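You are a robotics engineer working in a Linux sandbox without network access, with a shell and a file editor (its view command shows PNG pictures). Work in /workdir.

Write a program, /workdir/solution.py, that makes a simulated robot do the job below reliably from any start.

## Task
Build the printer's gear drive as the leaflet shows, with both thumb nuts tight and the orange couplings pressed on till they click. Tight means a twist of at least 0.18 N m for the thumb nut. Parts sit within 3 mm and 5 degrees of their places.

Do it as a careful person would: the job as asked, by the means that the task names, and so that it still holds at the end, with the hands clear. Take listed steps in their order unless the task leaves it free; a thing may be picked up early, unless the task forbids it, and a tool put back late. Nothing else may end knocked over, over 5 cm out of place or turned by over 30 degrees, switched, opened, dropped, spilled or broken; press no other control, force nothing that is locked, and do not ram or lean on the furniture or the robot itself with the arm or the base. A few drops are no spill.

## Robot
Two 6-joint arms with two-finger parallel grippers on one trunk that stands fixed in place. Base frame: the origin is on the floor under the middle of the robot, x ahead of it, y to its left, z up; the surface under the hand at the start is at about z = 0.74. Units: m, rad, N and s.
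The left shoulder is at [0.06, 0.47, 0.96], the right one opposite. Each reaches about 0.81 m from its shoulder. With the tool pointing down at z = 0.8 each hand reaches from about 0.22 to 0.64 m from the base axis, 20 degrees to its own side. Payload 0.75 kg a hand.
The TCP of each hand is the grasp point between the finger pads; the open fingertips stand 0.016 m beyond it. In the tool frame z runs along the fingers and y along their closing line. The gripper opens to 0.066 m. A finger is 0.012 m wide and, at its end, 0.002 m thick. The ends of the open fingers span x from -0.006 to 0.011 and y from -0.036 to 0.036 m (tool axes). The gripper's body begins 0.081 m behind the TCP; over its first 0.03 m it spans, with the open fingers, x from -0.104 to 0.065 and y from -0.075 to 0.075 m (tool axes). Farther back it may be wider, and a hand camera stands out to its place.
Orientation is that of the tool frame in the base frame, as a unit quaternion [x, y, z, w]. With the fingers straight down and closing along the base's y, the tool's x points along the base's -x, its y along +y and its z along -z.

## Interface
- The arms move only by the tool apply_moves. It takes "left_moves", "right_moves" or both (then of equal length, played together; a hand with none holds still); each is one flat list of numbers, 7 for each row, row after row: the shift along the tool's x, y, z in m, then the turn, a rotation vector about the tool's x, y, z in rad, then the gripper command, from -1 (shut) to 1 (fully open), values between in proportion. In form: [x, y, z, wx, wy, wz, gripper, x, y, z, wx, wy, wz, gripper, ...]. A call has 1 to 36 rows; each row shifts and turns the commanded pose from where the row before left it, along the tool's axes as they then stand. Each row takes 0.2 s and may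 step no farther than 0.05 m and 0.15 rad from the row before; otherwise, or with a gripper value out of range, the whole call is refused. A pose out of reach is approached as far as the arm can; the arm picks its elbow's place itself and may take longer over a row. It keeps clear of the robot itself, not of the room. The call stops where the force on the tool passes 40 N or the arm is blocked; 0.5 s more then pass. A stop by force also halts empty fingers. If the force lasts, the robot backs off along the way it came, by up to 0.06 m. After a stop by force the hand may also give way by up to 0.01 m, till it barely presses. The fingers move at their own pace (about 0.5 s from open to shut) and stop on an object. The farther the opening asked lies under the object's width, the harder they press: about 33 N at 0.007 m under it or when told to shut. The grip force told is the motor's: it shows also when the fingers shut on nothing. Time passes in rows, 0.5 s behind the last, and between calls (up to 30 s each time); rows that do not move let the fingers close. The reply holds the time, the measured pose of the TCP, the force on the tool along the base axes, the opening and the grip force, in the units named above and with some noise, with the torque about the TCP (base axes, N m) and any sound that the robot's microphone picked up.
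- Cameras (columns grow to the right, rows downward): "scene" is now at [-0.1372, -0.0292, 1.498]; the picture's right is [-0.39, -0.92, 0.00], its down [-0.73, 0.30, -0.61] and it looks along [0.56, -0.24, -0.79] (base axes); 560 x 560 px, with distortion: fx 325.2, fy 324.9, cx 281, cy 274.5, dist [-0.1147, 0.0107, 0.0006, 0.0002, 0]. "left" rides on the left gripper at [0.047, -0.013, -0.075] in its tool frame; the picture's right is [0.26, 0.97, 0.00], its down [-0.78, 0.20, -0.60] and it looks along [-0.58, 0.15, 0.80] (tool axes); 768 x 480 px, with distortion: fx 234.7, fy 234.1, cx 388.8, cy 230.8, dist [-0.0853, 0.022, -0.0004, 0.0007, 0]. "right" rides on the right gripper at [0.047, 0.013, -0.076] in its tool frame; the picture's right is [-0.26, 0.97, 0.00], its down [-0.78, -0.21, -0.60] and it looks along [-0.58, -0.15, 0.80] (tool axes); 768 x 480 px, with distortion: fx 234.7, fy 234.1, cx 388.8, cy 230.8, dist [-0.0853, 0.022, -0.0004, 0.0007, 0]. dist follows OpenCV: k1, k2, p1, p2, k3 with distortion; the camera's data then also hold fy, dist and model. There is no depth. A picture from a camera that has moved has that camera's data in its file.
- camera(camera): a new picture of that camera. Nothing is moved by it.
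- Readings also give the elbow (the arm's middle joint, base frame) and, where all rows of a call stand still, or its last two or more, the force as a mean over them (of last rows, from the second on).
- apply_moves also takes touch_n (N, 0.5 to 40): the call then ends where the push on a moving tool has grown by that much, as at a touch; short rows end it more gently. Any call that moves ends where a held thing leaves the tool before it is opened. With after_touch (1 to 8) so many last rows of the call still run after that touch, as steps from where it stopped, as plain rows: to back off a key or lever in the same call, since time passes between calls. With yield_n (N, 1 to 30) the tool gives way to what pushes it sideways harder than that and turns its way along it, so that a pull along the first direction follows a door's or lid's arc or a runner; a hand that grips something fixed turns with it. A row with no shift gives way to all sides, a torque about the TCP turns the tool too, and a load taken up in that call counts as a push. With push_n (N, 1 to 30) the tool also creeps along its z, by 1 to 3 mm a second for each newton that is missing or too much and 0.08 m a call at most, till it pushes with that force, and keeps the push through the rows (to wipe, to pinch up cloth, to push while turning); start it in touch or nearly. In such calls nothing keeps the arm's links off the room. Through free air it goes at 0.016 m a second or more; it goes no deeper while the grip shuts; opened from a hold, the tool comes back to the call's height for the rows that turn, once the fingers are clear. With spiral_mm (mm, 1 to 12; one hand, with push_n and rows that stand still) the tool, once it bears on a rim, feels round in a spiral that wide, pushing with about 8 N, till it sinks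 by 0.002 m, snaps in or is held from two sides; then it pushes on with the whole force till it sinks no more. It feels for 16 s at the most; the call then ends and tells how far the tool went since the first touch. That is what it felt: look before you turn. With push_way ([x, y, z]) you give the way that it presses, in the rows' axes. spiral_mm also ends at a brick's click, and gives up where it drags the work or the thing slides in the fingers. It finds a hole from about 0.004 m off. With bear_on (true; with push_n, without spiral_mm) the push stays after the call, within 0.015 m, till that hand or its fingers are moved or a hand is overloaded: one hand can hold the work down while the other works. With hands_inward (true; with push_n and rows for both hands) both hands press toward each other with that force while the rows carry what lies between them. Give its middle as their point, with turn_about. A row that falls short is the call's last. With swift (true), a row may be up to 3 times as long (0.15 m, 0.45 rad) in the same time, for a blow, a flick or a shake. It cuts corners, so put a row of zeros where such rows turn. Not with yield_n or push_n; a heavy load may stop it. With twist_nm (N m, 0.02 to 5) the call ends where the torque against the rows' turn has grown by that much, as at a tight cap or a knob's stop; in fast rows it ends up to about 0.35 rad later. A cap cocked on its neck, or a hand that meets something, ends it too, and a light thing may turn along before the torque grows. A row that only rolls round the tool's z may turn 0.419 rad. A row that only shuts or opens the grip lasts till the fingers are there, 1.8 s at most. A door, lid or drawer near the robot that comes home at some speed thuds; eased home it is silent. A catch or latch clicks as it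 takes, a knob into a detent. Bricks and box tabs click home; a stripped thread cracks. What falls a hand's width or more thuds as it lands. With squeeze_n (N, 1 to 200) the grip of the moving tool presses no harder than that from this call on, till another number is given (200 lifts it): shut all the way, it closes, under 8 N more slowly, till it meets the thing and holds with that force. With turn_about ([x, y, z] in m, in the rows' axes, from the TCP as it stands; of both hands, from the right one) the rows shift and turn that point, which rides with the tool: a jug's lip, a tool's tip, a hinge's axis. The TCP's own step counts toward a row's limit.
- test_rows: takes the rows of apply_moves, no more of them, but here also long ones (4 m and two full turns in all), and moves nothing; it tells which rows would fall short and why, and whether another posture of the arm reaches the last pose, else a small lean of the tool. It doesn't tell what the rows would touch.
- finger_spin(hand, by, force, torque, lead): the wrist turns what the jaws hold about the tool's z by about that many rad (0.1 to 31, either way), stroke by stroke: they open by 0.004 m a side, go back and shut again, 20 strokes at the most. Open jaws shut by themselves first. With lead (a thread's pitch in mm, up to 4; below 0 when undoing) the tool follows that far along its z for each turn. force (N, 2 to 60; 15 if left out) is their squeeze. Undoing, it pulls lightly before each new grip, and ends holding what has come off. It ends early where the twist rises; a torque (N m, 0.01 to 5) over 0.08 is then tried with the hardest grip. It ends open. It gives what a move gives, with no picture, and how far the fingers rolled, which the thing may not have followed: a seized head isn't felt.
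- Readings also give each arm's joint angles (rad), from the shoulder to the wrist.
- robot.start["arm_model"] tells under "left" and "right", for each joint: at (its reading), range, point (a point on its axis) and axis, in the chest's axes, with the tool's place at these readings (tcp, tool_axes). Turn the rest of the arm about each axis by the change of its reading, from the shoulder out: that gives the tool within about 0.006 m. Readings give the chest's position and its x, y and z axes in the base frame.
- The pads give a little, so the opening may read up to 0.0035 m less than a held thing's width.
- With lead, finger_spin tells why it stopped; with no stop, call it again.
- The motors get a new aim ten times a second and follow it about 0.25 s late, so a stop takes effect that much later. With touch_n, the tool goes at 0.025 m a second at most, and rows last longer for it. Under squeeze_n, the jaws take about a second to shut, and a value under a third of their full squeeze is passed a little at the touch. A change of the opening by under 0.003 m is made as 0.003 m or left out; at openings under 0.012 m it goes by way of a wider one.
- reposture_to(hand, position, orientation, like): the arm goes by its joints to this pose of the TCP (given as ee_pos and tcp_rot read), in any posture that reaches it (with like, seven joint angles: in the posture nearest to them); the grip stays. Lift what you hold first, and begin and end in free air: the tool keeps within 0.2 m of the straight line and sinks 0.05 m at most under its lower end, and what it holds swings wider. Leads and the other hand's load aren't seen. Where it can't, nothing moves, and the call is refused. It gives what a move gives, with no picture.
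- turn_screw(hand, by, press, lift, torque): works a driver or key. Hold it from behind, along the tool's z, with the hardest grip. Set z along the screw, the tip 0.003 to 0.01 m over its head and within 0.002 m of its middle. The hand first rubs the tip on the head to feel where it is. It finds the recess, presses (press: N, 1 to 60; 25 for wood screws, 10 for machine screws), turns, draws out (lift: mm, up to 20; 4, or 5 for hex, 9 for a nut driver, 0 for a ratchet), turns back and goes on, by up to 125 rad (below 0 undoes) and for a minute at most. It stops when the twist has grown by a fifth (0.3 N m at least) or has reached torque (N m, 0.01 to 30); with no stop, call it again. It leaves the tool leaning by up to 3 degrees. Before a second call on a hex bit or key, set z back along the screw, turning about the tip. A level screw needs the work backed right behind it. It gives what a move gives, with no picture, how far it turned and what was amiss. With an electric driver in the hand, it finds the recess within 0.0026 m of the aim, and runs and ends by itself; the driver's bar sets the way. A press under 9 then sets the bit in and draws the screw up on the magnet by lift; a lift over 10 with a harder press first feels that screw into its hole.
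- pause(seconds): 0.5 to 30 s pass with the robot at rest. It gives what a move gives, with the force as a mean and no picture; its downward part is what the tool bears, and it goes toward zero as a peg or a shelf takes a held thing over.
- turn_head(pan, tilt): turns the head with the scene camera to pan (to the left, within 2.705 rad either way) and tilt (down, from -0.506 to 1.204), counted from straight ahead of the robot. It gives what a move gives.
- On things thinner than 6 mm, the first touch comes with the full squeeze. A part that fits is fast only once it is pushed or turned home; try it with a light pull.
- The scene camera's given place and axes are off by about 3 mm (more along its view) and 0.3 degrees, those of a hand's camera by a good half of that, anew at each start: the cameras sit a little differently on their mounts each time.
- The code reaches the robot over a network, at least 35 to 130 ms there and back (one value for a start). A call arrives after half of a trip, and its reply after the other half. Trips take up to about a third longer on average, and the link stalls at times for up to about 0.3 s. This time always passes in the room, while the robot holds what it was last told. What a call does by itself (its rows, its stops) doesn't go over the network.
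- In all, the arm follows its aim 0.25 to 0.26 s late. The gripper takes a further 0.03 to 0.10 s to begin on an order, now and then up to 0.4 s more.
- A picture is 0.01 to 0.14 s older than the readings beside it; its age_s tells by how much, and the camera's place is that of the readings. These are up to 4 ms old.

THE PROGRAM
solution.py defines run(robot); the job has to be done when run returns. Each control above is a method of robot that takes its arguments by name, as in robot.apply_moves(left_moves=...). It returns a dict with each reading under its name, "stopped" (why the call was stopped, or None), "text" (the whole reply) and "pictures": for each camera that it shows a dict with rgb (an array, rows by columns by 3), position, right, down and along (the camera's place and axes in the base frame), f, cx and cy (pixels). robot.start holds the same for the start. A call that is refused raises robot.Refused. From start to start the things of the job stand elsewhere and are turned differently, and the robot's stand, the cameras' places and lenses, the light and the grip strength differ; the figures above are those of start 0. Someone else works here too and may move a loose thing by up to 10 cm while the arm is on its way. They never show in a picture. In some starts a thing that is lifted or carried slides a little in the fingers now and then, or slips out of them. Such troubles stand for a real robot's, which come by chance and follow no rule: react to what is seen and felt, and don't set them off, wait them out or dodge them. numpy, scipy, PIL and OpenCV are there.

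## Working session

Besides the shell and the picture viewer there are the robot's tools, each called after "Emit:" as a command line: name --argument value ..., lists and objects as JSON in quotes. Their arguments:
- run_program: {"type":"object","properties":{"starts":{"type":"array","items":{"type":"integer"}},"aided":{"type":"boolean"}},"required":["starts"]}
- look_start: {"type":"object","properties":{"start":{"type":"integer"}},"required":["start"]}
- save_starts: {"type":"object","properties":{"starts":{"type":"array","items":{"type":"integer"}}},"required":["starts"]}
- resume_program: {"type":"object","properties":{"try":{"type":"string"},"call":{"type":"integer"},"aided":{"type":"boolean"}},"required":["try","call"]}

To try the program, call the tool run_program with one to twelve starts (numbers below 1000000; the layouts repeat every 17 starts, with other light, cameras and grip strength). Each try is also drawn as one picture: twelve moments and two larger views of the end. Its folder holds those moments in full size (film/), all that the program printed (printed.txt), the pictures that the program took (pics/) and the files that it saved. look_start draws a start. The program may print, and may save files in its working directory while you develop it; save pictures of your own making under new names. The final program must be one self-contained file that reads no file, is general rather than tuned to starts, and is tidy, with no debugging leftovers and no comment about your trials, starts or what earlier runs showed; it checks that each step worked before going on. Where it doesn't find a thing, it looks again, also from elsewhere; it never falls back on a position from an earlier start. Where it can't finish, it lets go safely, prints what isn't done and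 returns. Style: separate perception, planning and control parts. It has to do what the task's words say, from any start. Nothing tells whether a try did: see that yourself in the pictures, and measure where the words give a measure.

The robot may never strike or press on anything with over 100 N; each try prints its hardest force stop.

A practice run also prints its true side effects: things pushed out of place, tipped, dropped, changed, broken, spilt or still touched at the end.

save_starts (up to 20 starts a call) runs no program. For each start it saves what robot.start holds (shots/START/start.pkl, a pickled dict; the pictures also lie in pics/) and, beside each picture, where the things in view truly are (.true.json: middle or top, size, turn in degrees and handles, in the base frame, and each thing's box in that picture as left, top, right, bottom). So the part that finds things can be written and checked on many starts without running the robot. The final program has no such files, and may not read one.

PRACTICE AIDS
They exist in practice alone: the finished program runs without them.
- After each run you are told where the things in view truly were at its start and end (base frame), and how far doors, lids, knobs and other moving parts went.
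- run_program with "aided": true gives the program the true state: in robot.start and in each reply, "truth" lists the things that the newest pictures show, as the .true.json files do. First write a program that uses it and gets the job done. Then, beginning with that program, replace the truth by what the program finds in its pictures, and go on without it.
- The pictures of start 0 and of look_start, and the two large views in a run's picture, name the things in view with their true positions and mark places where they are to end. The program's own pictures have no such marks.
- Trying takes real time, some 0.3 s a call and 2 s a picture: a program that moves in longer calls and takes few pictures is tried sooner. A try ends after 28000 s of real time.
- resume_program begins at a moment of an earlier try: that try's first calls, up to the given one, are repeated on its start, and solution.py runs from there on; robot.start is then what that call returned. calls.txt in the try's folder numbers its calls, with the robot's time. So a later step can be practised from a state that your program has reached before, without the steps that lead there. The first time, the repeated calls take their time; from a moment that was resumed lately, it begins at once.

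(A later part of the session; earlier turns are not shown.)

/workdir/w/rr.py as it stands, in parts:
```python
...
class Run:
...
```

```bash
cd /workdir; cat src/85_steps.py
```

```text
class Assembly(Bench):
    """The leaflet's steps."""

    ATTEMPTS = 6
    # Where a part is aimed at its pin, try after try, in mm in the plate's frame.
    AIMS = ((0, 0), (0, 0), (0, 0.8), (0, -0.8), (0.8, 0), (-0.8, 0))
    # The wrist's strokes on a nut, in rad either side of its middle.
    STROKE_START, STROKE_END, MOST_STROKES = 2.9, 2.5, 15
    FAST_PACE, SLOW_PACE = 0.41, 0.17
    HOLDING_DOWN = 8.0
    # The twist is read with the wrist's friction in it, so these lie well over the 0.18 N m that are asked for.
    TIGHT_TWIST, LEAST_TWIST = 0.38, 0.33

    def __init__(self, robot):
        super().__init__(robot)
        self.begun, self.stiff = set(), set()

    # ---- bringing the plate within reach

    def place_plate(self):
        """Slides the plate, if need be, to where the right hand gets at all of it."""
        plan = plan_slide(self.chains, self.layout)
        if plan is None:
            raise Trouble("there is no room to slide the plate within reach")
        lane, in_way = plan
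        if not lane:
            return
        print(' slide', (lane[-1] - self.layout.plate)[:2, 3] / MM, [p.kind.name for p in in_way])  # dev
        for part in in_way:
            self.bring_near(part, lane)
        for _ in range(3):
            self.slide_plate(lane[-1])
            miss = pose_error(lane[-1], self.layout.plate)
            print(' slid', miss / MM)  # dev
            if np.linalg.norm(miss[:2]) < 12 * MM and plate_in_reach(self.chains["right"], self.layout.plate, 8 * MM):
                return
        raise Trouble("the plate did not follow the hand")

    def slide_plate(self, goal):
        arm = self.use("right")
        stance = handle_stance(arm.chain, self.layout)
        if stance is None:
            raise Trouble("the plate is out of reach")
        middle = np.r_[np.mean([seat.place for seat in HANDLE_SEATS], axis=0), 0] * MM
        arm.travel(raised(stance.on(HANDLE, transform(self.layout.plate, middle)), 45 * MM), rest=2,
                   opening=HANDLE.grip_width + APPROACH_PLAY)
        plate = self.locate_plate(arm.look())
        self.close_on(arm, HANDLE, stance.on(HANDLE, transform(plate, middle)))
        start = arm.pose
        end = goal @ inverse(self.layout.plate) @ start
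        count = int(np.ceil(np.linalg.norm(pose_error(end, start)[:3]) / (12 * MM)))
        for share in np.r_[1:count + 1, count] / count:
            arm.move(blend(start, end, share), step=6 * MM)
            print('   drag', pose_error(blend(start, end, share), arm.pose) / MM, arm.force, (arm.aim - arm.told.pose(arm.joints))[:3, 3] / MM)  # dev
        moved = arm.pose @ inverse(start) @ self.layout.plate
        self.layout.plate = level_pose(*moved[:2, 3], PLATE_Z, yaw_of(moved))
        arm.ease()
        arm.set_opening(HANDLE.grip_width + APPROACH_PLAY)
        arm.move(raised(arm.pose, 70 * MM), rest=2)
        self.locate_plate(arm.look(), roughly_known=True)

    # ---- round parts onto their pins

    def stance_at(self, seat):
        stance = seat_stance(self.chains["right"], self.layout, seat)
        if stance is None:
            raise Trouble(f"the place of the {seat.name} is out of reach")
        return stance

    def engage(self, seat, depth, least):
        """Threads the held part onto its pin, by that depth or at least the least one.

        Gives the frame of the pin's top, and the hand's heading."""
        hold, arm = self.hold, self.hold.arm
        heading = self.stance_at(seat).heading
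        self.begun.add(seat)
        top = make_pose(np.r_[seat.place, seat.pin_top] * MM)
        arm.travel(raised(hold.tool_at(self.layout.plate @ top, heading), 24 * MM))
        for number, aim in enumerate(self.AIMS):
            arm.move(raised(hold.tool_at(self.layout.plate @ top, heading), 14 * MM), rest=2)
            view = arm.look()
            self.check_hold(view)
            pin = self.locate_plate(view) @ top
            if number == 0 and least < 3 * MM:
                self.feel_length(pin, heading)
            aimed = pin @ make_pose(np.r_[aim, 0] * MM)
            arm.move(raised(hold.tool_at(aimed, heading), 8 * MM))
            reached = hold.lower(aimed, -depth)
            print('   engage', hold.offset_from(pin) / MM, arm.force)  # dev
            if reached < -least:
                return pin, heading
            dev_look(self, top)  # dev
            arm.ease()
            arm.move(raised(arm.pose, 14 * MM + depth))
        raise Trouble(f"the {seat.name} did not find its pin")

    def feel_length(self, pin, heading):
        """Finds how far the held part stands out of the fingers, by touching the pin with the face beside its bore.

        A picture only tells on which line of sight it lies."""
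        hold, arm = self.hold, self.hold.arm
        beside = shifted(pin, hand_axes(heading)[:, 1] * (BORE_RADIUS + hold.kind.stack[0][0]) / 2)
        arm.move(raised(hold.tool_at(beside, heading), 8 * MM))
        excess = hold.lower(beside, -7 * MM)
        print('   feel', hold.offset_from(beside) / MM, arm.force)  # dev
        if abs(excess) > 5 * MM:
            raise Trouble(f"the {hold.kind.name} did not touch its pin")
        sight = transform(hold.pose, UP * hold.kind.height / 2) - arm.calibration.mount[:3, 3]
        hold.pose = shifted(hold.pose, sight / sight[2] * excess)
        arm.ease()
        arm.move(raised(arm.pose, 12 * MM))

    def check_hold(self, view):
        hold = self.hold
        expected = inverse(hold.arm.calibration.mount) @ hold.pose
        fit = fit_held(view, hold.kind, expected)
        slip = np.linalg.norm(fit.pose[:3, 3] - expected[:3, 3])
        print('   hold', fit.inliers, fit.expected, (hold.arm.calibration.mount @ fit.pose - hold.pose)[:3, 3] / MM, hold.arm.opening / MM)  # dev
        if fit.support < 0.3 or slip > 0.8 * MM:
            raise Trouble(f"the {hold.kind.name} has slid in the fingers")

    def inspect(self, seat):
        """Looks at a seat from above. Gives the plate's pose as seen from there if a part is on the pin, else None."""
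        arm, kind = self.use("right"), seat.kind
        grip = self.stance_at(seat).on(kind, (self.layout.plate @ seat.pose)[:3, 3])
        for height in (30 * MM, 60 * MM):
            arm.travel(raised(grip, kind.height - kind.tip_height * MM + height), rest=2,
                       opening=kind.grip_width + APPROACH_PLAY)
            view = arm.look()
            plate = self.locate_plate(view)
            filled = seat_is_filled(view, plate, seat)
            if filled is not None:
                return plate if filled else None
        raise Trouble(f"the place of the {seat.name} cannot be seen")

    def left_on(self, seat):
        """Like inspect, for a step that is begun anew: its part may have stayed on the pin."""
        return self.inspect(seat) if seat in self.begun else None

    def confirm(self, seat):
        if self.inspect(seat) is None:
            raise Trouble(f"the {seat.name} is not on its pin")
        self.layout.filled.append(seat)

    def set_on_pin(self, seat):
        """A spacer or a gear: down its pin, turning it to and fro where its teeth meet others."""
        if self.left_on(seat) is not None:
            return self.confirm(seat)
        self.fetch(seat.kind)
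        hold, arm = self.hold, self.hold.arm
        pin, heading = self.engage(seat, 8 * MM, 4.5 * MM)
        bottom = (seat.foot - seat.pin_top) * MM
        for level in np.linspace(-8 * MM, bottom + 0.5 * MM, int(-bottom / (7 * MM)) + 1)[1:]:
            arm.move(raised(hold.tool_at(pin, heading), level), step=3 * MM)
            print('   down', level / MM, hold.offset_from(pin) / MM, arm.force)  # dev
            for turn in (0.12, -0.12, 0.25, -0.25, 0.12, -0.12):
                if hold.offset_from(pin)[2] < level + 2.5 * MM:
                    break
                arm.move(raised(hold.tool_at(pin, heading + turn), hold.offset_from(pin)[2] - MM))
                print('   mesh', turn, hold.offset_from(pin) / MM, arm.force, arm.twist)  # dev
            if hold.offset_from(pin)[2] > level + 2.5 * MM:
                raise Trouble(f"the {seat.name} does not go down its pin")
        self.let_go(RELEASE_PLAY)
        self.confirm(seat)

    # ---- the cover

    def put_on_cover(self):
        self.fetch_cover()
        hold, arm = self.hold, self.hold.arm

        def over(plate, height, aside=0.0):
            return plate @ COVER_SEAT @ make_pose((0, aside, height)) @ inverse(hold.pose)

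        camera_side = np.sign((inverse(hold.pose) @ arm.calibration.mount)[1, 3])
        for _ in range(3):
            arm.travel(over(self.layout.plate, 30 * MM, -camera_side * 50 * MM), rest=2)
            view = arm.look()
            self.check_cover_hold(view)
            plate = self.locate_plate(view)
            arm.move(over(plate, 24 * MM), step=0.02, rest=2)
            view = arm.look()
            self.check_cover_hold(view)
            dev_plate(self, view, plate)  # dev
            seat = plate @ COVER_SEAT
            for height in np.array([19, 17, 16, 15]) * MM:
                arm.move(over(plate, height))
                print('   over', to_twist(inverse(seat) @ arm.pose @ hold.pose) / MM)  # dev
                if height < 18 * MM and np.linalg.norm(hold.offset_from(seat)[:2]) < 0.6 * MM:
                    break
            if all(self.work_cover_down(seat, level * MM) for level in (6, 0)):
                break
            dev_look(self, COVER_SEAT)  # dev
            arm.move(raised(arm.pose, 30 * MM), step=0.01)
        else:
            raise Trouble("the cover did not find the pins")
        arm.push(-self.HOLDING_DOWN * UP, seat[:3, 3])
        print('   pushed', to_twist(inverse(seat) @ arm.pose @ hold.pose) / MM, arm.force)  # dev
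        arm.ease()
        self.let_go(FULL_OPENING)
        self.layout.covered = True
        arm.move(raised(arm.pose, 50 * MM), rest=2)
        view = arm.look()
        seat = self.locate_plate(view) @ COVER_SEAT
        cover = self.locate_cover(view, seat, 2 * MM, 0.02, (6, 3, 2, 2))

    def work_cover_down(self, seat, level):
        """Lowers the cover to that height over its seat, rubbing it about where it stands on a pin."""
        hold, arm = self.hold, self.hold.arm
        rubs = [(0, 0, 0), (0, 2, 0), (0, -2, 0), (2, 0, 0), (-2, 0, 0), (0, 0, 1), (0, 0, -1),
                (2, 2, 0), (-2, -2, 0), (2, -2, 0), (-2, 2, 0)]
        for number, (x, y, yaw) in enumerate(rubs):
            height = hold.offset_from(seat)[2] - 0.5 * MM if number else level
            arm.move(seat @ level_pose(x * MM, y * MM, height, yaw * DEG) @ inverse(hold.pose), step=3 * MM)
            print('   lower', level / MM, to_twist(inverse(seat) @ arm.pose @ hold.pose) / MM, arm.force)  # dev
            if hold.offset_from(seat)[2] < level + 3 * MM:
                return True
        return False

    # ---- the thumb nuts

    def screw_on(self, seat):
        """Starts a nut on its stud, and runs it down with strokes of the wrist till it is tight."""
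        arm, plate = self.use("right"), self.left_on(seat)
        if plate is None:
            self.fetch(NUT)
            stud, _ = self.engage(seat, 5 * MM, 1.5 * MM)
            self.hold.refuge = None
            rest = raised(stud, (seat.foot - seat.pin_top) * MM)
            to_go = self.hold.offset_from(rest)[2]
        else:
            rest, to_go = plate @ seat.pose, 2 * MM
            self.close_on(arm, NUT, self.stance_at(seat).on(NUT, rest[:3, 3] + UP * to_go))
            self.hold = Hold(arm, NUT, inverse(arm.pose) @ raised(rest, to_go), None)
            arm.ease()
        for stroke in range(self.MOST_STROKES):
            begin = arm.joints[5]
            tight = self.turn_nut(self.FAST_PACE if to_go > 2.5 * MM else self.SLOW_PACE)
            to_go -= (arm.joints[5] - begin) / (2 * np.pi) * THREAD_PITCH
            print('   stroke', to_go / MM, self.hold.offset_from(rest) / MM, arm.force, arm.twist, arm.opening / MM, tight)  # dev
            if tight or stroke == 0:
                arm.ease()
            if tight:
                break
            self.regrip_nut(raised(rest, max(to_go, 0)))
        if not tight or to_go > 3 * MM:
            raise Trouble(f"the {seat.name} did not run down its thread")
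        self.let_go(APPROACH_PLAY)
        self.confirm(seat)

    def regrip_nut(self, nut):
        """Lets go of the nut, which stands at that frame, turns the wrist back and takes it again."""
        arm = self.hold.arm
        arm.set_opening(NUT.grip_width + APPROACH_PLAY)
        arm.roll(-self.STROKE_START - arm.joints[5])
        held = np.array([NUT.grip_x * MM, 0, FINGERTIP_Z + (NUT.tip_height + 1) * MM])
        for share in ((1, 1, 0.7), (1, 1, 0)):
            miss = nut[:3, 3] - transform(arm.pose, held)
            print('   regrip', miss / MM)  # dev
            if np.abs(miss * share).max() > MM:
                arm.nudge(miss * share)
        dev_nut(self, nut)  # dev
        arm.set_opening(0)
        self.hold.pose = inverse(arm.pose) @ nut
        if abs(arm.opening + PAD_GIVE - NUT.grip_width) > 4 * MM:
            raise Trouble("the nut came off its stud")

    def turn_nut(self, pace):
        """One stroke of the wrist. Tells whether the nut became tight in it."""
        arm = self.hold.arm
        while arm.joints[5] < self.STROKE_END - 0.15:
            if not arm.roll(self.STROKE_END - arm.joints[5], pace, THREAD_PITCH, twist_nm=0.1):
                break
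            if self.nip_nut():
                return True
        return False

    def nip_nut(self):
        """Turns on in small steps while the twist lasts, holding the light plate down. Tells if the nut is tight."""
        arm, twists = self.hold.arm, []
        while len(twists) < 14 and arm.joints[5] < self.STROKE_START and (len(twists) < 4 or twists[-1] > 0.15):
            arm.roll(0.035)
            twists.append(arm.twist)
            print('   nip', arm.joints[5], arm.twist, arm.opening / MM, arm.force)  # dev
            if len(twists) > 1 and min(twists[-2:]) > self.TIGHT_TWIST:
                return True
            if twists[-1] > 0.2 and arm.force[2] < self.HOLDING_DOWN:
                arm.push(-4 * UP, arm.pose[:3, 3])
        if len(twists) > 4 and np.median(twists[-5:]) > self.LEAST_TWIST:
            return True
        arm.ease()
        return False

    # ---- the couplings

    def press_on(self, seat):
        """Presses a coupling onto its shaft till it clicks. One that is too stiff for the grip is pressed from above."""
        arm, plate = self.use("right"), self.left_on(seat)
        if plate is None:
            self.fetch(COUPLING)
            shaft, _ = self.engage(seat, 5 * MM, 1.3 * MM)
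            if self.press_till_click(shaft[:3, 3], DEV_FORCE or 26):
                self.let_go(RELEASE_PLAY)
                return self.confirm(seat)
            if seat not in self.stiff:
                self.stiff.add(seat)
                raise Trouble(f"the {seat.name} did not click")
            self.let_go(RELEASE_PLAY)
            plate = self.inspect(seat)
            if plate is None:
                raise Trouble(f"the {seat.name} is not on its shaft")
        top = raised(plate @ seat.pose, COUPLING.height)
        arm.move(raised(self.stance_at(seat).on(COUPLING, top[:3, 3]), 12 * MM), opening=0, rest=3)
        arm.lower(np.array([COUPLING.grip_x * MM, 0, FINGERTIP_Z]), top, 0)
        clicked = self.press_till_click(top[:3, 3], 34)
        arm.move(raised(arm.pose, 20 * MM))
        if not clicked:
            raise Trouble(f"the {seat.name} did not click")
        self.confirm(seat)

    def press_till_click(self, point, most_force):
        arm, clicked = self.arms["right"], False
        for _ in range(14):
            arm.push(-3.5 * UP, point)
            print('   press', (arm.pose[:3, 3] - point) / MM, arm.force, arm.heard)  # dev
            clicked = "snap" in arm.heard or "click" in arm.heard
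            if clicked or arm.force[2] > most_force:
                break
        arm.ease()
        return clicked

    # ---- the whole

    def attempt(self, name, step, *arguments):
        """Runs a step. After trouble it frees the hands, looks the table over again and begins the step anew."""
        for number in range(self.ATTEMPTS):
            try:
                if number or self.layout is None:
                    self.survey()
                    dev_layout(self)  # dev
                print(name, self.arms['right'].reading['clock'])  # dev
                return step(*arguments)
            except Trouble as trouble:
                print(f"{name}: {trouble}")
                print("TROUBLE", self.arms["right"].reading["clock"])  # dev
                self.free_hands()
        raise Trouble(f"{name} failed {self.ATTEMPTS} times")

    def steps(self):
        return ([("bringing the plate within reach", self.place_plate)]
                + [(seat.name, self.set_on_pin, seat) for seat in PINNED_SEATS]
                + [("cover", self.put_on_cover)]
                + [(seat.name, self.screw_on, seat) for seat in NUT_SEATS]
                + [(seat.name, self.press_on, seat) for seat in COUPLING_SEATS])


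def run(robot):
    assembly = Assembly(robot)
    steps = assembly.steps()
    steps = dev_resume(assembly, robot, steps)  # dev
    try:
        while steps:
            dev_mark(assembly, steps)  # dev
            assembly.attempt(*steps[0])
            del steps[0]
    except Trouble as trouble:
        print(f"Stopped: {trouble}. Not done: {'; '.join(step[0] for step in steps)}.")
    for arm in assembly.arms.values():
        arm.park()
    dev_mark(assembly, steps)  # dev
```

```bash
cd /workdir; cat src/55_layout.py src/60_plan.py src/62_grasps.py
```

```text
# ---- all that stands on the table

@dataclass
class Layout:
    """What is known of the table. The cover is None while it is in the hand or on the plate."""
    plate: np.ndarray
    cover: np.ndarray
    parts: list
    filled: list
    covered: bool = False
    foreign: np.ndarray = field(default_factory=lambda: np.ones(GRID.shape[:2]))  # the distance to other things
    misses: list = field(default_factory=list)  # parts that were not there on a close look

    def sheets(self):
        """The pose, half size and top of each flat thing."""
        sheets = [(self.plate, PLATE_HALF, PLATE_Z)]
        if self.cover is not None:
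            sheets.append((self.cover, COVER_HALF, TABLE_Z + COVER_THICKNESS + FLANGE_HEIGHT))
        if self.covered:
            seat = self.plate @ COVER_SEAT
            sheets.append((seat, COVER_HALF, seat[2, 3]))
            sheets += [(seat @ make_pose((0, side * (COVER_HALF[1] - MM), 0)), np.array([FLANGE_HALF_LENGTH, MM]),
                        seat[2, 3] + FLANGE_HEIGHT) for side in (-1, 1)]
        return sheets

    def posts(self, without=()):
        """The middle of the top and the radius of each upright cylinder."""
        posts = [(transform(self.plate, PINION), PINION_RADIUS)]
        posts += [(transform(self.plate, np.r_[seat.place, seat.pin_top] * MM), PIN_RADIUS)
                  for seat in PINNED_SEATS if seat not in without]
        standing = [(self.plate @ seat.pose, seat.kind) for seat in self.filled]
        standing += [(part.pose, part.kind) for part in self.parts if part not in without]
        return posts + [(pose[:3, 3] + UP * top, radius) for pose, kind in standing for radius, _, top in kind.stack]

    def solids(self):
        """Boxes round the plate with all that is on it, and round the cover."""
        solids = [sheet_solid(self.plate, PLATE_HALF, TABLE_Z - PLATE_Z, 0),
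                  sheet_solid(self.plate, np.array([118, 25]) * MM, 0, 42 * MM)]
        if self.filled:
            solids.append(sheet_solid(self.plate, np.array([120, 42]) * MM, 0, 20 * MM))
        if self.covered:
            solids.append(sheet_solid(self.plate, COVER_HALF, 30 * MM, 52 * MM))
        if self.cover is not None:
            solids.append(sheet_solid(self.cover, COVER_HALF, -COVER_THICKNESS, FLANGE_HEIGHT))
        return solids

    def foreign_distance(self, points):
        cells = np.moveaxis((points[..., :2] - GRID[0, 0]) / GRID_STEP, -1, 0)
        return ndimage.map_coordinates(self.foreign, cells, order=1, mode="nearest")

    def clearance(self, points, without=()):
        """How far each of the points lies beside or above all things but the given parts and seats' pins."""
        ahead, z = points[..., 0] - STAND_FRONT, points[..., 2]
        gaps = np.where(ahead > 0.08, self.foreign_distance(points) + CARD_SLOPE * (z - TABLE_Z), np.inf)
        gaps = np.minimum(gaps, np.maximum.reduce([ahead, z - STAND_TOP, STAND_LOW - z]))
        for pose, half, top in self.sheets():
            gaps = np.minimum(gaps, np.maximum(sheet_distance(pose, half, points), z - top))
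        for (x, y, top), radius in self.posts(without):
            gaps = np.minimum(gaps, np.maximum(np.hypot(points[..., 0] - x, points[..., 1] - y) - radius, z - top))
        return gaps


def find_plate(views, former):
    """The plate's pose, the same way round as its former one. None if it isn't seen."""
    plate = find_sheet(views, PLATE_HALF, PLATE_Z)
    if plate is not None and plate[:3, 0] @ former[:3, 0] < 0:
        plate = plate @ level_pose(0, 0, 0, np.pi)
    return plate


def find_parts(layout, views):
    """The loose parts: those that stand free, then those found by their colour, then those that are hidden."""
    solids = layout.solids()
    seen = merge_sightings([part for view in views for part in sight_parts(view, solids)])
    hidden = [part for part in layout.parts if not seen_bare(views, part)]
    loose = {kind: sum(seat.kind is kind and seat not in layout.filled for seat in ALL_SEATS) for kind in KINDS}
    parts = [part for kind in KINDS for part in [part for part in seen if part.kind is kind][:loose[kind]]]

    def vacant(kind, places):
        others = parts + [part for part in layout.misses if part.kind is kind and part.weight == 0]
        gaps = [np.linalg.norm(places - part.place, axis=-1) - part.kind.radius - kind.radius for part in others]
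        return np.all(np.array(gaps) > -8 * MM, axis=0) & (places[..., 0] > STAND_FRONT) & (places[..., 0] < FARTHEST_X)

    for kind in KINDS:
        for _ in range(loose[kind] - sum(part.kind is kind for part in parts)):
            found = search_by_colour(views, kind, solids, vacant(kind, GRID))
            parts += [found] if found else [part for part in hidden if part.kind is kind and vacant(kind, part.place)][:1]
    return parts


def map_mat(layout, views, with_cover):
    """Fills in the layout what the views show on the mat round its plate."""
    layout.cover = None
    if with_cover:
        beside = sheet_distance(layout.plate, PLATE_HALF, GRID) < 5 * MM
        cover = find_sheet(views, COVER_HALF, TABLE_Z + COVER_THICKNESS, beside)
        layout.cover = None if cover is None else turned_to_mark(views, cover, COVER_LABEL)
    layout.parts = find_parts(layout, views)
    parts = [sheet_solid(part.pose, np.full(2, part.kind.radius + 6 * MM), 0, part.kind.height) for part in layout.parts]
    foreign = foreign_cells(views, layout.solids() + parts)
    layout.foreign = (ndimage.distance_transform_edt(~foreign) - ndimage.distance_transform_edt(foreign)) * GRID_STEP
# =============================================================================
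# Planning: where to look from, how to take hold, and where things may be put
# =============================================================================

def hand_pose(x, y, z, heading, lean=0.0, sway=0.0):
    """A pose of the hand, with its angles in degrees."""
    return make_pose((x, y, z), hand_axes(heading * DEG, lean * DEG, sway * DEG))


PARKED = {"left": hand_pose(0.35, 0.28, 0.98, -25), "right": hand_pose(0.38, -0.44, 0.98, 5)}
SURVEY = {"right": [hand_pose(0.38, -0.20, 1.00, 15, 15), hand_pose(0.52, -0.20, 0.97, 20, 22),
                    hand_pose(0.32, -0.22, 0.98, 85, 15), hand_pose(0.34, -0.32, 0.98, -75, 15),
                    hand_pose(0.38, -0.56, 0.98, 10, 10), hand_pose(0.50, -0.50, 0.98, 10, 20)],
          "left": [hand_pose(0.32, 0.06, 0.98, 65, 15), hand_pose(0.34, 0.12, 0.98, -15, 12),
                   hand_pose(0.48, 0.08, 0.98, -20, 22)]}
# Looks at the plate: how far short of it, how high, and the heading, lean and sway against the way to it.
PLATE_LOOKS = {"right": [(0.04, 0.95, -10, 0, 0), (0.04, 0.90, -70, 0, 0), (0.03, 0.89, 55, 0, 0),
                         (0.05, 0.93, -10, -12, 0), (0.03, 0.90, -10, 15, 0), (0.04, 0.90, 15, 0, 20)],
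               "left": [(0.10, 0.95, 0, 35, 0), (0.12, 0.92, 50, 20, 0), (0.12, 0.92, -40, 25, 0)]}


def plate_looks(chain, side, plate):
    """Poses from which the plate is seen with the wrist in different postures."""
    way = heading_to(chain.shoulder, plate[:3, 3])
    poses = []
    for short, z, heading, lean, sway in PLATE_LOOKS[side]:
        pose = hand_pose(*plate[:2, 3], z, way / DEG + heading, lean, sway)
        back = -np.array([np.cos(way), np.sin(way), 0])
        poses.append(shifted(chain.within_reach(shifted(pose, back * (short - 0.02))), back * 0.02))
    return poses
# ---- how to hold the hand

APPROACH_PLAY = 18 * MM
RELEASE_PLAY = 10 * MM
LEAST_CLEARANCE = 3 * MM
AMPLE_CLEARANCE = 14 * MM
LEAST_WRIST_BEND = 0.3
LEANS = np.array([0, 8, 15, 22, 28, 32, 36, 39, 42, 45, -15, -30]) * DEG


def hand_points(opening):
    """Points on the outside of the hand, in the tool's frame."""
    finger = []
    for z in np.arange(FINGER_SECTIONS[0, 0], FINGER_SECTIONS[-1, 0], -4):
        back, front, inner, outer = (np.interp(-z, -FINGER_SECTIONS[:, 0], column) for column in FINGER_SECTIONS.T[1:])
        finger.append(box_corners(np.linspace(back, front, 5), (inner, outer), (z,)) * MM)
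    body = [box_corners(np.linspace(*xs, 4), np.linspace(*ys, (ys[1] - ys[0]) // 14), zs) * MM
            for xs, ys, zs in HAND_BOXES]
    return np.vstack([finger_points(np.vstack(finger), side, opening) for side in (-1, 1)] + body)


@dataclass
class Stance:
    """How the hand stands to a part: the way its camera faces, its lean, and the room it then has."""
    heading: float
    lean: float
    clearance: float = 0.0

    def on(self, kind, foot):
        """The tool's pose with the fingertips on a part that stands upright with its foot there."""
        axes = hand_axes(self.heading, self.lean)
        tips = np.array([kind.grip_x * MM + 8 * MM * np.sin(self.lean), 0, FINGERTIP_Z])
        return make_pose(foot + UP * kind.tip_height * MM - axes @ tips, axes)

    def way_out(self, kind, foot):
        """The step that raises the hand by one: straight up, or back along the fingers from under the stand."""
        fingers = hand_axes(self.heading, self.lean)[:, 2]
        return fingers / fingers[2] if foot[0] < STAND_FRONT + kind.radius + 15 * MM else UP


def reaches(chain, pose, spare=3 * MM):
    if chain.spare_reach(pose) < spare:
        return False
    joints = chain.posture(pose)
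    return (np.abs(pose_error(pose, chain.pose(joints))).max() < 1e-3 and joints[4] > LEAST_WRIST_BEND
            and np.all((joints > chain.limits[:, 0] + 0.04) & (joints < chain.limits[:, 1] - 0.04)))


def best_stance(chain, layout, kind, foot, leans, without=(), headings=None, play=APPROACH_PLAY):
    """The most natural stance that reaches a part and leaves the hand room. None if none reaches it."""
    outward = heading_to(chain.shoulder, foot)
    headings = outward + np.arange(-150, 151, 10) * DEG if headings is None else headings
    points = hand_points(kind.grip_width + play)
    options = []
    for stance in (Stance(heading, lean) for lean in leans for heading in headings):
        pose = stance.on(kind, foot)
        if chain.spare_reach(raised(pose, 30 * MM)) > 0:
            stance.clearance = layout.clearance(transform(pose, points), without).min()
            cost = (max(AMPLE_CLEARANCE - stance.clearance, 0) / MM + 50 * (stance.clearance < LEAST_CLEARANCE)
                    + 0.25 * abs(stance.lean) / DEG + 0.03 * abs(wrap(stance.heading - outward)) / DEG
                    + 0.1 * max(0.025 - chain.spare_reach(pose), 0) / MM)
            options.append((cost, stance, pose))
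    options.sort(key=lambda option: option[0])
    return next((stance for _, stance, pose in options if reaches(chain, pose)), None)


def has_room(stance):
    return stance is not None and stance.clearance >= LEAST_CLEARANCE


def seat_stance(chain, layout, seat):
    """The upright stance for a seat, facing across the plate so that the camera sees its edges."""
    foot = (layout.plate @ seat.pose)[:3, 3]
    across = layout.plate[:3, 1] * np.sign(layout.plate[:3, 1] @ (foot - chain.shoulder))
    spread = np.arange(-60, 61, 10) if seat.kind not in (NUT, COUPLING) else np.zeros(1)
    own_pins = [other for other in PINNED_SEATS if other.place == seat.place]
    return best_stance(chain, layout, seat.kind, foot, [0], own_pins,
                       heading_to((0, 0), across) + spread * DEG, RELEASE_PLAY)


def handle_stance(chain, layout):
    """The stance in which the fingers close on the plate's two middle pins, and the point between these."""
    first, second = (transform(layout.plate, np.r_[seat.place, 0] * MM) for seat in HANDLE_SEATS)
    headings = heading_to(first, second) + np.array([-90, 90]) * DEG
    return best_stance(chain, layout, HANDLE, (first + second) / 2, LEANS[:4], HANDLE_SEATS, headings)


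@dataclass
class CoverGrip:
    """A hold on the lying cover, with the camera facing along it: across it, or on its flange at edge -1 or 1."""
    turn: float
    edge: int = 0
    lean: float = 0.0

    @property
    def kind(self):
        return FLANGE if self.edge else COVER

    @property
    def opening(self):
        return min(self.kind.grip_width + APPROACH_PLAY, FULL_OPENING)

    def on(self, cover):
        """The tool's pose on a cover that lies there."""
        foot = transform(at_height(cover, TABLE_Z), np.array([0, self.edge * (COVER_HALF[1] - MM), 0]))
        return Stance(yaw_of(cover) + self.turn, self.lean).on(self.kind, foot)

    def room(self, chain, layout, cover):
        """The room that the hand has there; below zero if the arm does not reach it."""
        pose = self.on(cover)
        if chain.spare_reach(raised(pose, 70 * MM)) < 0 or not reaches(chain, pose):
            return -1.0
        return replace(layout, cover=None).clearance(transform(pose, hand_points(self.opening))).min()


def fitting_grip(chain, layout, cover, least=LEAST_CLEARANCE):
    """The grip across the cover that can also hold it over the plate, the right way round. None if there is none."""
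    options = []
    for grip in (CoverGrip(0), CoverGrip(np.pi)):
        put = make_pose(transform(layout.plate, UP * 0.07), hand_axes(yaw_of(layout.plate) + grip.turn))
        if grip.room(chain, layout, cover) >= least and reaches(chain, put):
            options.append((sum(abs(chain.posture(pose)[5]) for pose in (grip.on(cover), put)), grip))
    return min(options, key=lambda option: option[0])[1] if options else None


# ---- where to put things

SPOTS = box_corners(np.arange(0.26, 0.60, 0.01), np.arange(-0.70, 0.14, 0.01), (TABLE_Z,))


def choose_spot(chains, side, layout, part, lean, lane=()):
    """Where that arm can stand the part, with that lean, for the right hand to take it upright.

    The lane holds poses of the plate that have to stay clear. Gives the spot and the stance, or None."""
    room = np.minimum(layout.clearance(SPOTS, [part]), layout.foreign_distance(SPOTS) - 10 * MM)
    for pose in lane:
        room = np.minimum(room, sheet_distance(pose, PLATE_HALF, SPOTS))
    room = np.minimum(room, sheet_distance(layout.plate, PLATE_HALF, SPOTS) - 20 * MM) - part.kind.radius
    distances = {name: np.linalg.norm((SPOTS - chain.shoulder)[:, :2], axis=1) for name, chain in chains.items()}
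    stretch = distances[side] - chains[side].hand_length * np.sin(lean)
    usable = (room > 12 * MM) & (distances["right"] > 0.3) & (distances["right"] < 0.565) & (stretch < 0.575)
    cost = np.linalg.norm(SPOTS[:, :2] - part.place, axis=1) + 8 * np.maximum(40 * MM - room, 0)
    for spot in SPOTS[usable][np.argsort(cost[usable])][:120:3]:
        stance = best_stance(chains[side], layout, part.kind, spot, [lean], [part])
        if has_room(stance) and has_room(best_stance(chains["right"], layout, part.kind, spot, [0], [part])):
            return spot, stance
    return None


@dataclass
class Transfer:
    """One arm takes a part where it stands, and stands it on a better spot."""
    side: str
    take: Stance
    spot: np.ndarray
    put: Stance


def plan_transfer(chains, layout, part, lane=(), without=()):
    """The least leaning transfer that brings a part to where the right hand can take it upright, or None."""
    options = []
    for side, chain in chains.items():
        leans = list(LEANS)
        while leans:
            take = best_stance(chain, layout, part.kind, part.pose[:3, 3], leans, [part, *without])
            if not has_room(take):
                break
            goal = choose_spot(chains, side, layout, part, take.lean, lane)
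            if goal:
                options.append(Transfer(side, take, *goal))
                break
            leans.remove(take.lean)
    return min(options, default=None, key=lambda option: abs(option.take.lean) / DEG + 12 * (option.side == "left")
               + 2 * max(AMPLE_CLEARANCE - option.take.clearance, 0) / MM)


def plan_cover_transfer(chains, layout):
    """An arm, its grip on a flange, and a place to which it can carry the cover so that it can be fitted, or None."""
    grips = [(side, CoverGrip(turn, edge, lean)) for lean in LEANS[:8] for side in chains
             for edge in (-1, 1) for turn in (0, np.pi)]
    grips = [(side, grip) for side, grip in grips if grip.room(chains[side], layout, layout.cover) > LEAST_CLEARANCE]
    area = box_corners(np.linspace(-1, 1, 22) * COVER_HALF[0], np.linspace(-1, 1, 6) * COVER_HALF[1], (0,))
    spots = SPOTS[np.argsort(np.linalg.norm(SPOTS - layout.cover[:3, 3], axis=1))][::2]
    for spot in spots if grips else ():
        goal = level_pose(*spot[:2], layout.cover[2, 3], yaw_of(layout.cover))
        if (replace(layout, cover=None).clearance(transform(goal, area)).min() > 15 * MM
                and fitting_grip(chains["right"], layout, goal, 10 * MM)):
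            for side, grip in grips:
                if grip.room(chains[side], layout, goal) > 8 * MM:
                    return side, grip, goal
    return None


def plate_in_reach(chain, plate, spare):
    """Whether the upright hand gets over both studs."""
    hands = [make_pose(np.r_[stud[:2], TRAVEL_Z], hand_axes(0)) for stud in transform(plate, np.c_[STUDS, (0, 0)] * MM)]
    return all(chain.spare_reach(hand) > spare and np.linalg.norm((hand[:3, 3] - chain.shoulder)[:2]) > 0.3
               for hand in hands)


def upright_stance(chain, layout, part):
    """The stance in which the arm takes a part upright, or None if it can't."""
    stance = best_stance(chain, layout, part.kind, part.pose[:3, 3], [0], [part])
    return stance if has_room(stance) else None


def slide_lanes(chain, layout):
    """The lanes along which the plate can be slid to within the arm's reach, the easiest first.

    Each comes with the parts that stand in its way. The empty lane leaves the plate where it is."""
    options = [(0, [], [])] if plate_in_reach(chain, layout.plate, 8 * MM) else []
    for shift in box_corners(np.arange(-0.16, 0.05, 0.01), np.arange(-0.26, 0.10, 0.01), (0,)):
        goal = shifted(layout.plate, shift)
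        if not plate_in_reach(chain, goal, 22 * MM):
            continue
        lane = [blend(layout.plate, goal, share) for share in np.linspace(0.2, 1, 5)]
        rim = np.vstack([transform(pose, PLATE_OUTLINE[0][::3]) for pose in lane])
        gap = min(layout.foreign_distance(rim).min(), rim[:, 0].min() - STAND_FRONT - 0.08,
                  sheet_distance(layout.cover, COVER_HALF, rim).min())
        in_way = [part for part in layout.parts if part.kind.radius + 20 * MM >
                  min(sheet_distance(pose, PLATE_HALF, part.place) for pose in lane[1:])]
        if gap > 12 * MM:
            options.append((np.linalg.norm(shift) + 0.015 * len(in_way) + 3 * max(35 * MM - gap, 0), lane, in_way))
    return [option[1:] for option in sorted(options, key=lambda option: option[0])]


def fetching_room(chains, layout, part):
    """The room that the hand has when it fetches the part; below zero if it can't."""
    stance = upright_stance(chains["right"], layout, part)
    transfer = None if stance else plan_transfer(chains, layout, part)
    return stance.clearance if stance else transfer.take.clearance if transfer else -1.0


def plan_slide(chains, layout):
    """The easiest lane that also leaves room to fetch every part, with the parts in its way. None if there is none."""
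    lanes = slide_lanes(chains["right"], layout)
    finished = replace(layout, parts=[], filled=ALL_SEATS, covered=True)
    no_plate = replace(finished, plate=shifted(layout.plate, (2, 0, 0)))
    needs = {part: min(9 * MM, fetching_room(chains, no_plate, part) - MM)
             for part in sorted(layout.parts, key=lambda part: -part.place[0])}
    for lane, in_way in lanes[:60]:
        later = replace(finished, plate=lane[-1] if lane else layout.plate)
        if all(fetching_room(chains, later, part) >= need for part, need in needs.items() if part not in in_way):
            return lane, in_way
    return lanes[0] if lanes else None
```

```bash
cd /workdir; cat src/50_parts.py; cat w/t6.py w/rr.py; sed -n 195,225p runs/022_start212/calls.txt | cut -c1-200
```

```text
# ---- the round parts

def tint_distance(tint, other, spread=TINT_SPREAD):
    return np.linalg.norm((tint - np.asarray(other)) / spread, axis=-1)


def stack_solids(kind, pose):
    return [transform(pose, np.vstack([circle(12) * 1.04 * radius + UP * z for z in (low, top)]))
            for radius, low, top in kind.stack]


def behind_stack(stack, eye, points):
    """Which of the sight lines from the eye through the points meet one of the cylinders."""
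    rays = points - eye
    met = np.zeros(len(points), bool)
    for radius, low, top in stack:
        first, last = (eye[:2] + rays[:, :2] * ((z - eye[2]) / rays[:, 2])[:, None] for z in (top, low))
        run = last - first
        share = np.clip(-(first * run).sum(axis=1) / ((run * run).sum(axis=1) + 1e-12), 0, 1)
        met |= np.linalg.norm(first + share[:, None] * run, axis=1) < radius
    return met


def stack_outline(stack, pose):
    """The outline of stacked cylinders against their background, seen from the camera's origin."""
    eye = inverse(pose)[:3, 3]
    points, tangents, outward = [], [], []
    for radius, low, top in stack:
        ring = circle(int(24 + radius / MM * 2))
        for z in (low, top):
            points.append(ring * radius + UP * z)
            tangents.append(np.cross(UP, ring))
            outward.append(ring)
        if np.hypot(*eye[:2]) > radius:
            for side in (-1, 1):
                angle = np.arctan2(eye[1], eye[0]) + side * np.arccos(radius / np.hypot(*eye[:2]))
                heights = np.arange(low + MM, top, 2 * MM)[:, None]
                outward.append(np.tile([np.cos(angle), np.sin(angle), 0], (len(heights), 1)))
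                points.append(outward[-1] * radius + UP * heights)
                tangents.append(np.tile(UP, (len(heights), 1)))
    points, tangents, outward = (np.vstack(rows) for rows in (points, tangents, outward))
    free = ~behind_stack(stack, eye, points + 0.1 * MM * outward)
    return points[free], tangents[free], outward[free]


def bore_outline(kind):
    ring = circle(24)
    return ring * BORE_RADIUS + UP * kind.height, np.cross(UP, ring), -ring


STANDING = spread_information([30 * MM, 30 * MM, 0.01 * MM], 1e-4)


def fit_silhouette(view, image, kind, guess, reaches, mask=None):
    """Fits a standing part to an image that is high where it is, and then to the picture's own edges."""
    def outline(pose):
        return stack_outline(kind.stack, pose)

    rough = fit_outline(view, image, outline, guess, STANDING, reaches, 0.2, mask, 1.0)
    return fit_outline(view, view.smooth, outline, rough.pose, STANDING, (2, 2), 8, mask, 0.5, guess)


def fit_bore(view, kind, guess, reaches):
    return fit_outline(view, view.smooth.sum(axis=2), lambda pose: bore_outline(kind), guess, STANDING,
                       reaches, 12, swell=1.0)


def fit_held(view, kind, guess):
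    """A part between the fingers, by what shows against any background: its bore, or else its colour."""
    if kind.has_bore:
        return fit_bore(view, kind, guess, (3, 2, 2))
    return fit_outline(view, view.tint[..., 0] - view.tint[..., 1], lambda pose: stack_outline(kind.stack, pose),
                       guess, STANDING, (3, 2, 2), 0.3, swell=1.0)


@dataclass(eq=False)
class Part:
    """A round part that stands on the mat."""
    kind: Kind
    place: np.ndarray
    weight: float = 0.0

    @property
    def pose(self):
        return level_pose(*self.place, TABLE_Z)


def match_blob(view, kind, pixels, inside):
    """Puts a part where its outline covers a blob best. Gives its place and the share of overlap."""
    eye = view.pose[:3, 3]
    ground = view.on_level(pixels, TABLE_Z)
    middle = view.on_level(pixels[inside].mean(axis=0), TABLE_Z + kind.height / 3)[0]
    place = np.r_[middle[:2], TABLE_Z]
    for _ in range(3):
        covered = behind_stack(kind.stack, eye - place, ground - place)
        if not covered.any():
            return place[:2], 0.0
        place = place + ground[inside].mean(axis=0) - ground[covered].mean(axis=0)
    return place[:2], (covered & inside).sum() / (covered | inside).sum()


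def sight_parts(view, solids):
    """The parts that stand free on the mat in a picture. What lies behind the solids is left out."""
    hidden = view.hidden | view.mask_of(solids)
    edge = ndimage.binary_dilation(hidden, border_value=1)
    labels, _ = ndimage.label(ndimage.binary_fill_holes((view.off_mat > 0.6) & ~hidden))
    parts = []
    for number, window in enumerate(ndimage.find_objects(labels), 1):
        size = max(side.stop - side.start for side in window)
        if not 6 <= size <= 220:
            continue
        window = tuple(slice(max(side.start - size // 3, 0), side.stop + size // 3, 1 + size // 40) for side in window)
        blob, seen = labels[window] == number, ~hidden[window]
        core = ndimage.binary_erosion(blob, iterations=1 + (size > 20))
        if not core.any() or (blob & edge[window]).sum() > 0.4 * np.sqrt(blob.sum()):
            continue
        rows, columns = np.indices(blob.shape)
        pixels = (np.dstack([columns, rows]) * window[0].step + [window[1].start, window[0].start])[seen]
        sight = view.on_level(pixels[blob[seen]].mean(axis=0), TABLE_Z)[0] - view.pose[:3, 3]
        if np.hypot(*sight[:2]) > -1.8 * sight[2]:
            continue
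        tint = np.median(view.tint[window][core], axis=0)
        blob = ndimage.binary_fill_holes(blob & (view.tint[window][..., :2] @ tint[:2] > 0.4 * tint[:2] @ tint[:2]))
        options = []
        for kind in KINDS:
            strangeness = tint_distance(tint, kind.tint)
            if strangeness < 4.5 and blob[seen].any():
                place, overlap = match_blob(view, kind, pixels, blob[seen])
                options.append(Part(kind, place, overlap - 0.5 - 0.012 * strangeness ** 2))
        best = max(options, key=lambda part: part.weight, default=None)
        if best and best.weight > 0:
            best.weight *= min(1.0, 0.25 / np.linalg.norm(sight)) ** 2
            parts.append(best)
    return parts


def merge_sightings(sightings):
    """One part for each place where some were seen, of the kind that most of the weight speaks for."""
    parts, rest = [], sorted(sightings, key=lambda part: -part.weight)
    while rest:
        group = [part for part in rest if np.linalg.norm(part.place - rest[0].place) < 16 * MM]
        rest = [part for part in rest if part not in group]
        kind = max(KINDS, key=lambda kind: sum(part.weight for part in group if part.kind is kind))
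        places, weights = zip(*[(part.place, part.weight) for part in group if part.kind is kind])
        parts.append(Part(kind, np.average(places, axis=0, weights=weights), sum(weights)))
    return sorted(parts, key=lambda part: -part.weight)


def likeness(view, kind):
    """From 0 to 1 for each pixel: how well its colour suits that kind of part, in light or shade."""
    return np.clip(1.6 - 0.4 * tint_distance(view.tint, kind.tint, TINT_SPREAD * (1.2, 1.2, 1.8)), 0, 1) * view.off_mat


def search_by_colour(views, kind, solids, allowed):
    """Looks for a part that does not stand free, as a patch of its colour and size in the allowed cells."""
    layers = np.array([from_above(view, likeness(view, kind), TABLE_Z + kind.waist, view.mask_of(solids))
                       for view in views])
    count = np.isfinite(layers).sum(axis=0)
    evidence = np.nansum(layers, axis=0) / np.maximum(count, 2)
    reach = int(kind.radius / GRID_STEP) + 6
    distance = np.hypot(*np.mgrid[-reach:reach + 1, -reach:reach + 1]) * GRID_STEP - kind.radius
    inside, ring = distance < -MM, (distance > 6 * MM) & (distance < 16 * MM)
    scores = cv2.filter2D(evidence, -1, inside / inside.sum() - ring / ring.sum(), borderType=cv2.BORDER_CONSTANT)
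    cell = np.unravel_index((scores * allowed).argmax(), scores.shape)
    print('   search', kind.name, GRID[cell] / MM, scores[cell])  # dev
    return Part(kind, GRID[cell].copy()) if scores[cell] * allowed[cell] > 0.42 else None


def locate_part(view, part, solids):
    """The exact place of a part in a close picture, or None if it doesn't stand about where it is thought to."""
    kind = part.kind
    near = [seen.place for seen in sight_parts(view, solids)
            if seen.kind is kind and np.linalg.norm(seen.place - part.place) < 20 * MM]
    guess, mask = level_pose(*(near[0] if near else part.place), TABLE_Z), view.mask_of(solids)
    image = view.off_mat if near else likeness(view, kind)
    fit = fit_silhouette(view, image, kind, inverse(view.pose) @ guess, (12, 6, 3, 2), mask)
    place = (view.pose @ fit.pose)[:2, 3]
    body = view.silhouette(stack_solids(kind, fit.pose)) & ~view.hidden & ~mask
    if fit.inliers < 12 or not body.any() or np.linalg.norm(place - guess[:2, 3]) > 10 * MM:
        return None
    filled, tint = view.off_mat[body].mean(), np.median(view.tint[body], axis=0)
    top = fit_bore(view, kind, fit.pose, (3, 2, 2)) if kind.has_bore else fit
    print('   locate', len(near), fit.inliers, fit.expected, top.inliers, top.expected, filled, tint_distance(tint, kind.tint), (guess[:2, 3] - part.place) / MM, (place - guess[:2, 3]) / MM, (top.pose - fit.pose)[:3, 3] / MM)  # dev
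    upright = top.support > 0.6 and np.linalg.norm((top.pose - fit.pose)[:3, 3]) < 2.5 * MM
    return place if upright and filled > 0.65 and tint_distance(tint, kind.tint) < 4.5 else None


def seat_is_filled(view, plate, seat):
    """Whether a part is on its pin: by its colour, or by its teeth if it is as pale as the plate. None if unseen."""
    kind, pose = seat.kind, plate @ seat.pose
    if kind is WHITE:
        points = circle(240) * (kind.radius - MM) + UP * kind.stack[0][2]
    else:
        points = circle(24) * (kind.grip_width / 2 + BORE_RADIUS + MM) / 2 + UP * kind.height
    pixels = view.pixels_of(transform(pose, points))
    in_sight = ~view.blocked(pixels)
    if in_sight.mean() < 0.4:
        return None
    tints = view.sample(view.tint, pixels[in_sight])
    if kind is WHITE:
        return np.median(np.abs(tints[2:, 2] - tints[:-2, 2])) > 0.05
    tint = np.median(tints, axis=0)
    return tint_distance(tint, kind.tint) < tint_distance(tint, METAL_TINT)


def seen_bare(views, part):
    """Whether some picture shows the bare mat where the part stood."""
    points = transform(part.pose, circle(6) * 0.6 * part.kind.radius + UP * 4 * MM)
    for view in views:
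        pixels = view.pixels_of(points)
        if not view.blocked(pixels).any() and view.sample(view.off_mat, pixels).mean() < 0.3:
            return True
    return False


def foreign_cells(views, solids):
    """The cells of the grid where something stands that is neither the mat nor one of the solids."""
    layers = np.array([from_above(view, view.off_mat, TABLE_Z, view.mask_of(solids, 4)) for view in views])
    foreign = (np.isfinite(layers).sum(axis=0) >= 2) & ~(layers < 0.5).any(axis=0)
    return ndimage.binary_opening(foreign, np.ones((5, 5)))
from rr import *
def crop(r,c,x0=250,x1=520,y0=150,y1=400,z=2):
    im=cv2.imread(r.files[c])[y0:y1,x0:x1]; im=cv2.resize(im,None,fx=z,fy=z,interpolation=cv2.INTER_CUBIC); cv2.putText(im,f'{r.n}:{c}',(4,18),0,.6,(0,0,255),2); return im
if __name__=='__main__':
    ims=[]
    for a in sys.argv[2:]:
        n,cs=a.split(':'); r=Run(n)
        ims+=[crop(r,int(c)) for c in cs.split(',')]
    k=3; ims+=[ims[0]*0]*(-len(ims)%k)
    cv2.imwrite(sys.argv[1],np.vstack([np.hstack(ims[i:i+k]) for i in range(0,len(ims),k)]))
import sys,re; sys.path.insert(0,'/workdir/w')
from off import *
KN={k.name:k for k in KINDS}; SN={s.name:s for s in ALL_SEATS}
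class Run:
    def __init__(s,name):
        s.d=f'/workdir/runs/{name}'; s.marks={k:pickle.loads(v) for k,v in pickle.load(open(s.d+'/marks.pkl','rb')).items()}; s.n=int(name.split('start')[1])
        s.lines=open(s.d+'/out.txt').read().split('\n'); st=s.marks[max(s.marks)]; s.arms={}
        fs=sorted([f for f in glob.glob(s.d+'/pics/*.png') if not os.path.basename(f).startswith('000')],key=lambda f:int(os.path.basename(f).split('_')[0])); cs=[int(l.split()[1]) for l in s.lines if l.startswith('   #')]; s.files=dict(zip(cs[::-1],fs[::-1]))
        for side in('left','right'):
            a=arm_for(s.n,side)
            for k,v in st['arms'][side]['cal'].items(): setattr(a.calibration,k,v)
            a.calibration.adopt(a.calibration.values); s.arms[side]=a
    def view(s,call,opening=.066,joints=None):
        f=s.files[call]; side='left' if 'left' in os.path.basename(f) else 'right'; a=s.arms[side]; p=pic(f[:-4])
        a.reading=dict(a.reading); a.reading[side+'_width']=opening; a.joints=a.told.posture(View(p).read_pose@inverse(a.calibration.told_mount)); v=a.view_of(p); v.arm=a; v.call=call; return v
    def plate(s,call):
        k=min([m for m in s.marks if m>=call]+[max(s.marks)]); return s.marks[k]['layout']['plate']
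def nums(l): return [float(x) for x in re.findall(r'-?\d+\.?\d*(?:e-?\d+)?',l)]
def picks(r):
    out=[]
    for i,l in enumerate(r.lines):
        if l.startswith(' pick'):
            blk=[]
            for m in r.lines[i+1:]:
                if not m.startswith('  '): break
                blk.append(m)
            kind=[k for k in KINDS if k.name in l][0]; out.append((l.split()[1],kind,np.array(nums(l)[:2])*MM,[int(m.split()[1]) for m in blk if m.startswith('   #')],blk))
    return out
195 232.8 s camera
196 235.4 s apply_moves
197 238.7 s apply_moves
198 238.8 s camera
199 239.6 s apply_moves
200 240.4 s apply_moves
201 241.2 s apply_moves
202 242.1 s apply_moves
203 242.9 s apply_moves
204 243.7 s apply_moves
205 244.7 s apply_moves
206 245.5 s apply_moves
207 248.9 s apply_moves
208 249.7 s apply_moves
209 250.5 s apply_moves
210 251.3 s apply_moves
211 252.2 s apply_moves
212 253.0 s apply_moves
213 253.8 s apply_moves
214 254.8 s apply_moves
215 255.8 s apply_moves
216 258.8 s apply_moves
217 263.9 s apply_moves
218 264.0 s camera
219 264.9 s apply_moves
220 265.6 s apply_moves
221 266.9 s apply_moves
222 271.3 s apply_moves
223 275.3 s apply_moves
224 275.4 s camera
225 279.1 s apply_moves
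```

```bash
cd /workdir/w; cat > t7.py <<'E'
from rr import *
ims=[]
for a in sys.argv[2:]:
    n,cs=a.split(':'); r=Run(n)
    for c in cs.split(','):
        im=cv2.imread(r.files[int(c)]); cv2.putText(im,f'{r.n}:{c}',(4,18),0,.6,(0,0,255),2); ims.append(im)
k=2; ims+=[ims[0]*0]*(-len(ims)%k)
cv2.imwrite(sys.argv[1],np.vstack([np.hstack(ims[i:i+k]) for i in range(0,len(ims),k)]))
E
python3 t7.py a.png 022_start212:198,218,224,226; sed -n 170,260p ../runs/022_start212/out.txt | grep -v '^   #' | cut -c1-250
```

```text
   plate 305 307 [ -0.88   2.59   0.25   0.18  -0.35 -10.65]
   plate 250 254 [-0.02  0.48  0.2  -0.41  0.49 -0.32]
   search green gear [364.  60.] 0.51
layout [ 479.19 -239.75] -102.63 cover (array([ 328., -148.]), np.float64(-93.0)) 9 parts, least weight 0.0
white gear 311.1
 pick right white gear [332.14  29.62] 52.35 0.0 16.43 311.1
   locate 1 36 81 10 24 1.0 0.53 [ 2.23 -0.48] [-0.05 -0.77] [1.48 0.07 0.02]
white gear: the white gear is not where it was seen
TROUBLE 316.4
   plate 304 307 [ -0.83   2.69   0.33   2.27  -1.31 -10.35]
   plate 247 251 [-0.14  0.46  0.21 -0.06  0.36 -0.97]
   search green gear [364.  60.] 0.53
layout [ 479.28 -239.71] -102.65 cover (array([ 328., -148.]), np.float64(-93.0)) 9 parts, least weight 0.0
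white gear 363.3
 pick right white gear [332.22  29.37] 62.33 0.0 13.82 363.3
   locate 1 28 83 4 24 1.0 0.6 [ 1.76 -0.11] [-0.12 -0.63] [ 1.33 -0.06 -0.07]
white gear: the white gear is not where it was seen
TROUBLE 369.1
   plate 305 307 [ -0.85   2.44   0.24   0.03   0.03 -10.33]
   plate 249 250 [-0.22  0.62  0.21 -0.21 -0.4  -1.13]
   search green gear [364.  60.] 0.52
layout [ 479.21 -239.59] -102.66 cover (array([ 328., -148.]), np.float64(-93.0)) 9 parts, least weight 0.0
white gear 416.0
 pick right white gear [332.47  29.25] 62.3 0.0 13.83 416.0
   locate 1 37 84 6 24 1.0 0.63 [ 1.75 -0.28] [-0.46 -0.76] [0.39 0.6  0.44]
white gear: the white gear is not where it was seen
TROUBLE 421.8
   plate 304 305 [ -0.8    2.81   0.38   0.18  -1.41 -10.69]
   plate 247 250 [-0.13  0.27  0.42 -1.88 -0.01 -0.84]
   search green gear [364.  60.] 0.53
layout [ 479.2  -239.73] -102.66 cover (array([ 328., -148.]), np.float64(-93.0)) 9 parts, least weight 0.0
white gear 468.4
 pick right white gear [332.26  29.29] 62.32 0.0 13.88 468.4
   locate 1 32 83 24 24 1.0 0.59 [ 1.83 -0.24] [-0.23 -0.59] [-0.5  -2.94 -2.16]
white gear: the white gear is not where it was seen
TROUBLE 474.0
   plate 305 307 [ -0.65   2.56   0.16  -0.25  -0.67 -10.35]
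   plate 248 250 [-0.34  0.42  0.25 -2.17  0.63 -0.63]
   search green gear [364.  60.] 0.53
layout [ 479.12 -239.66] -102.63 cover (array([ 328., -148.]), np.float64(-93.0)) 9 parts, least weight 0.0
white gear 520.9
```

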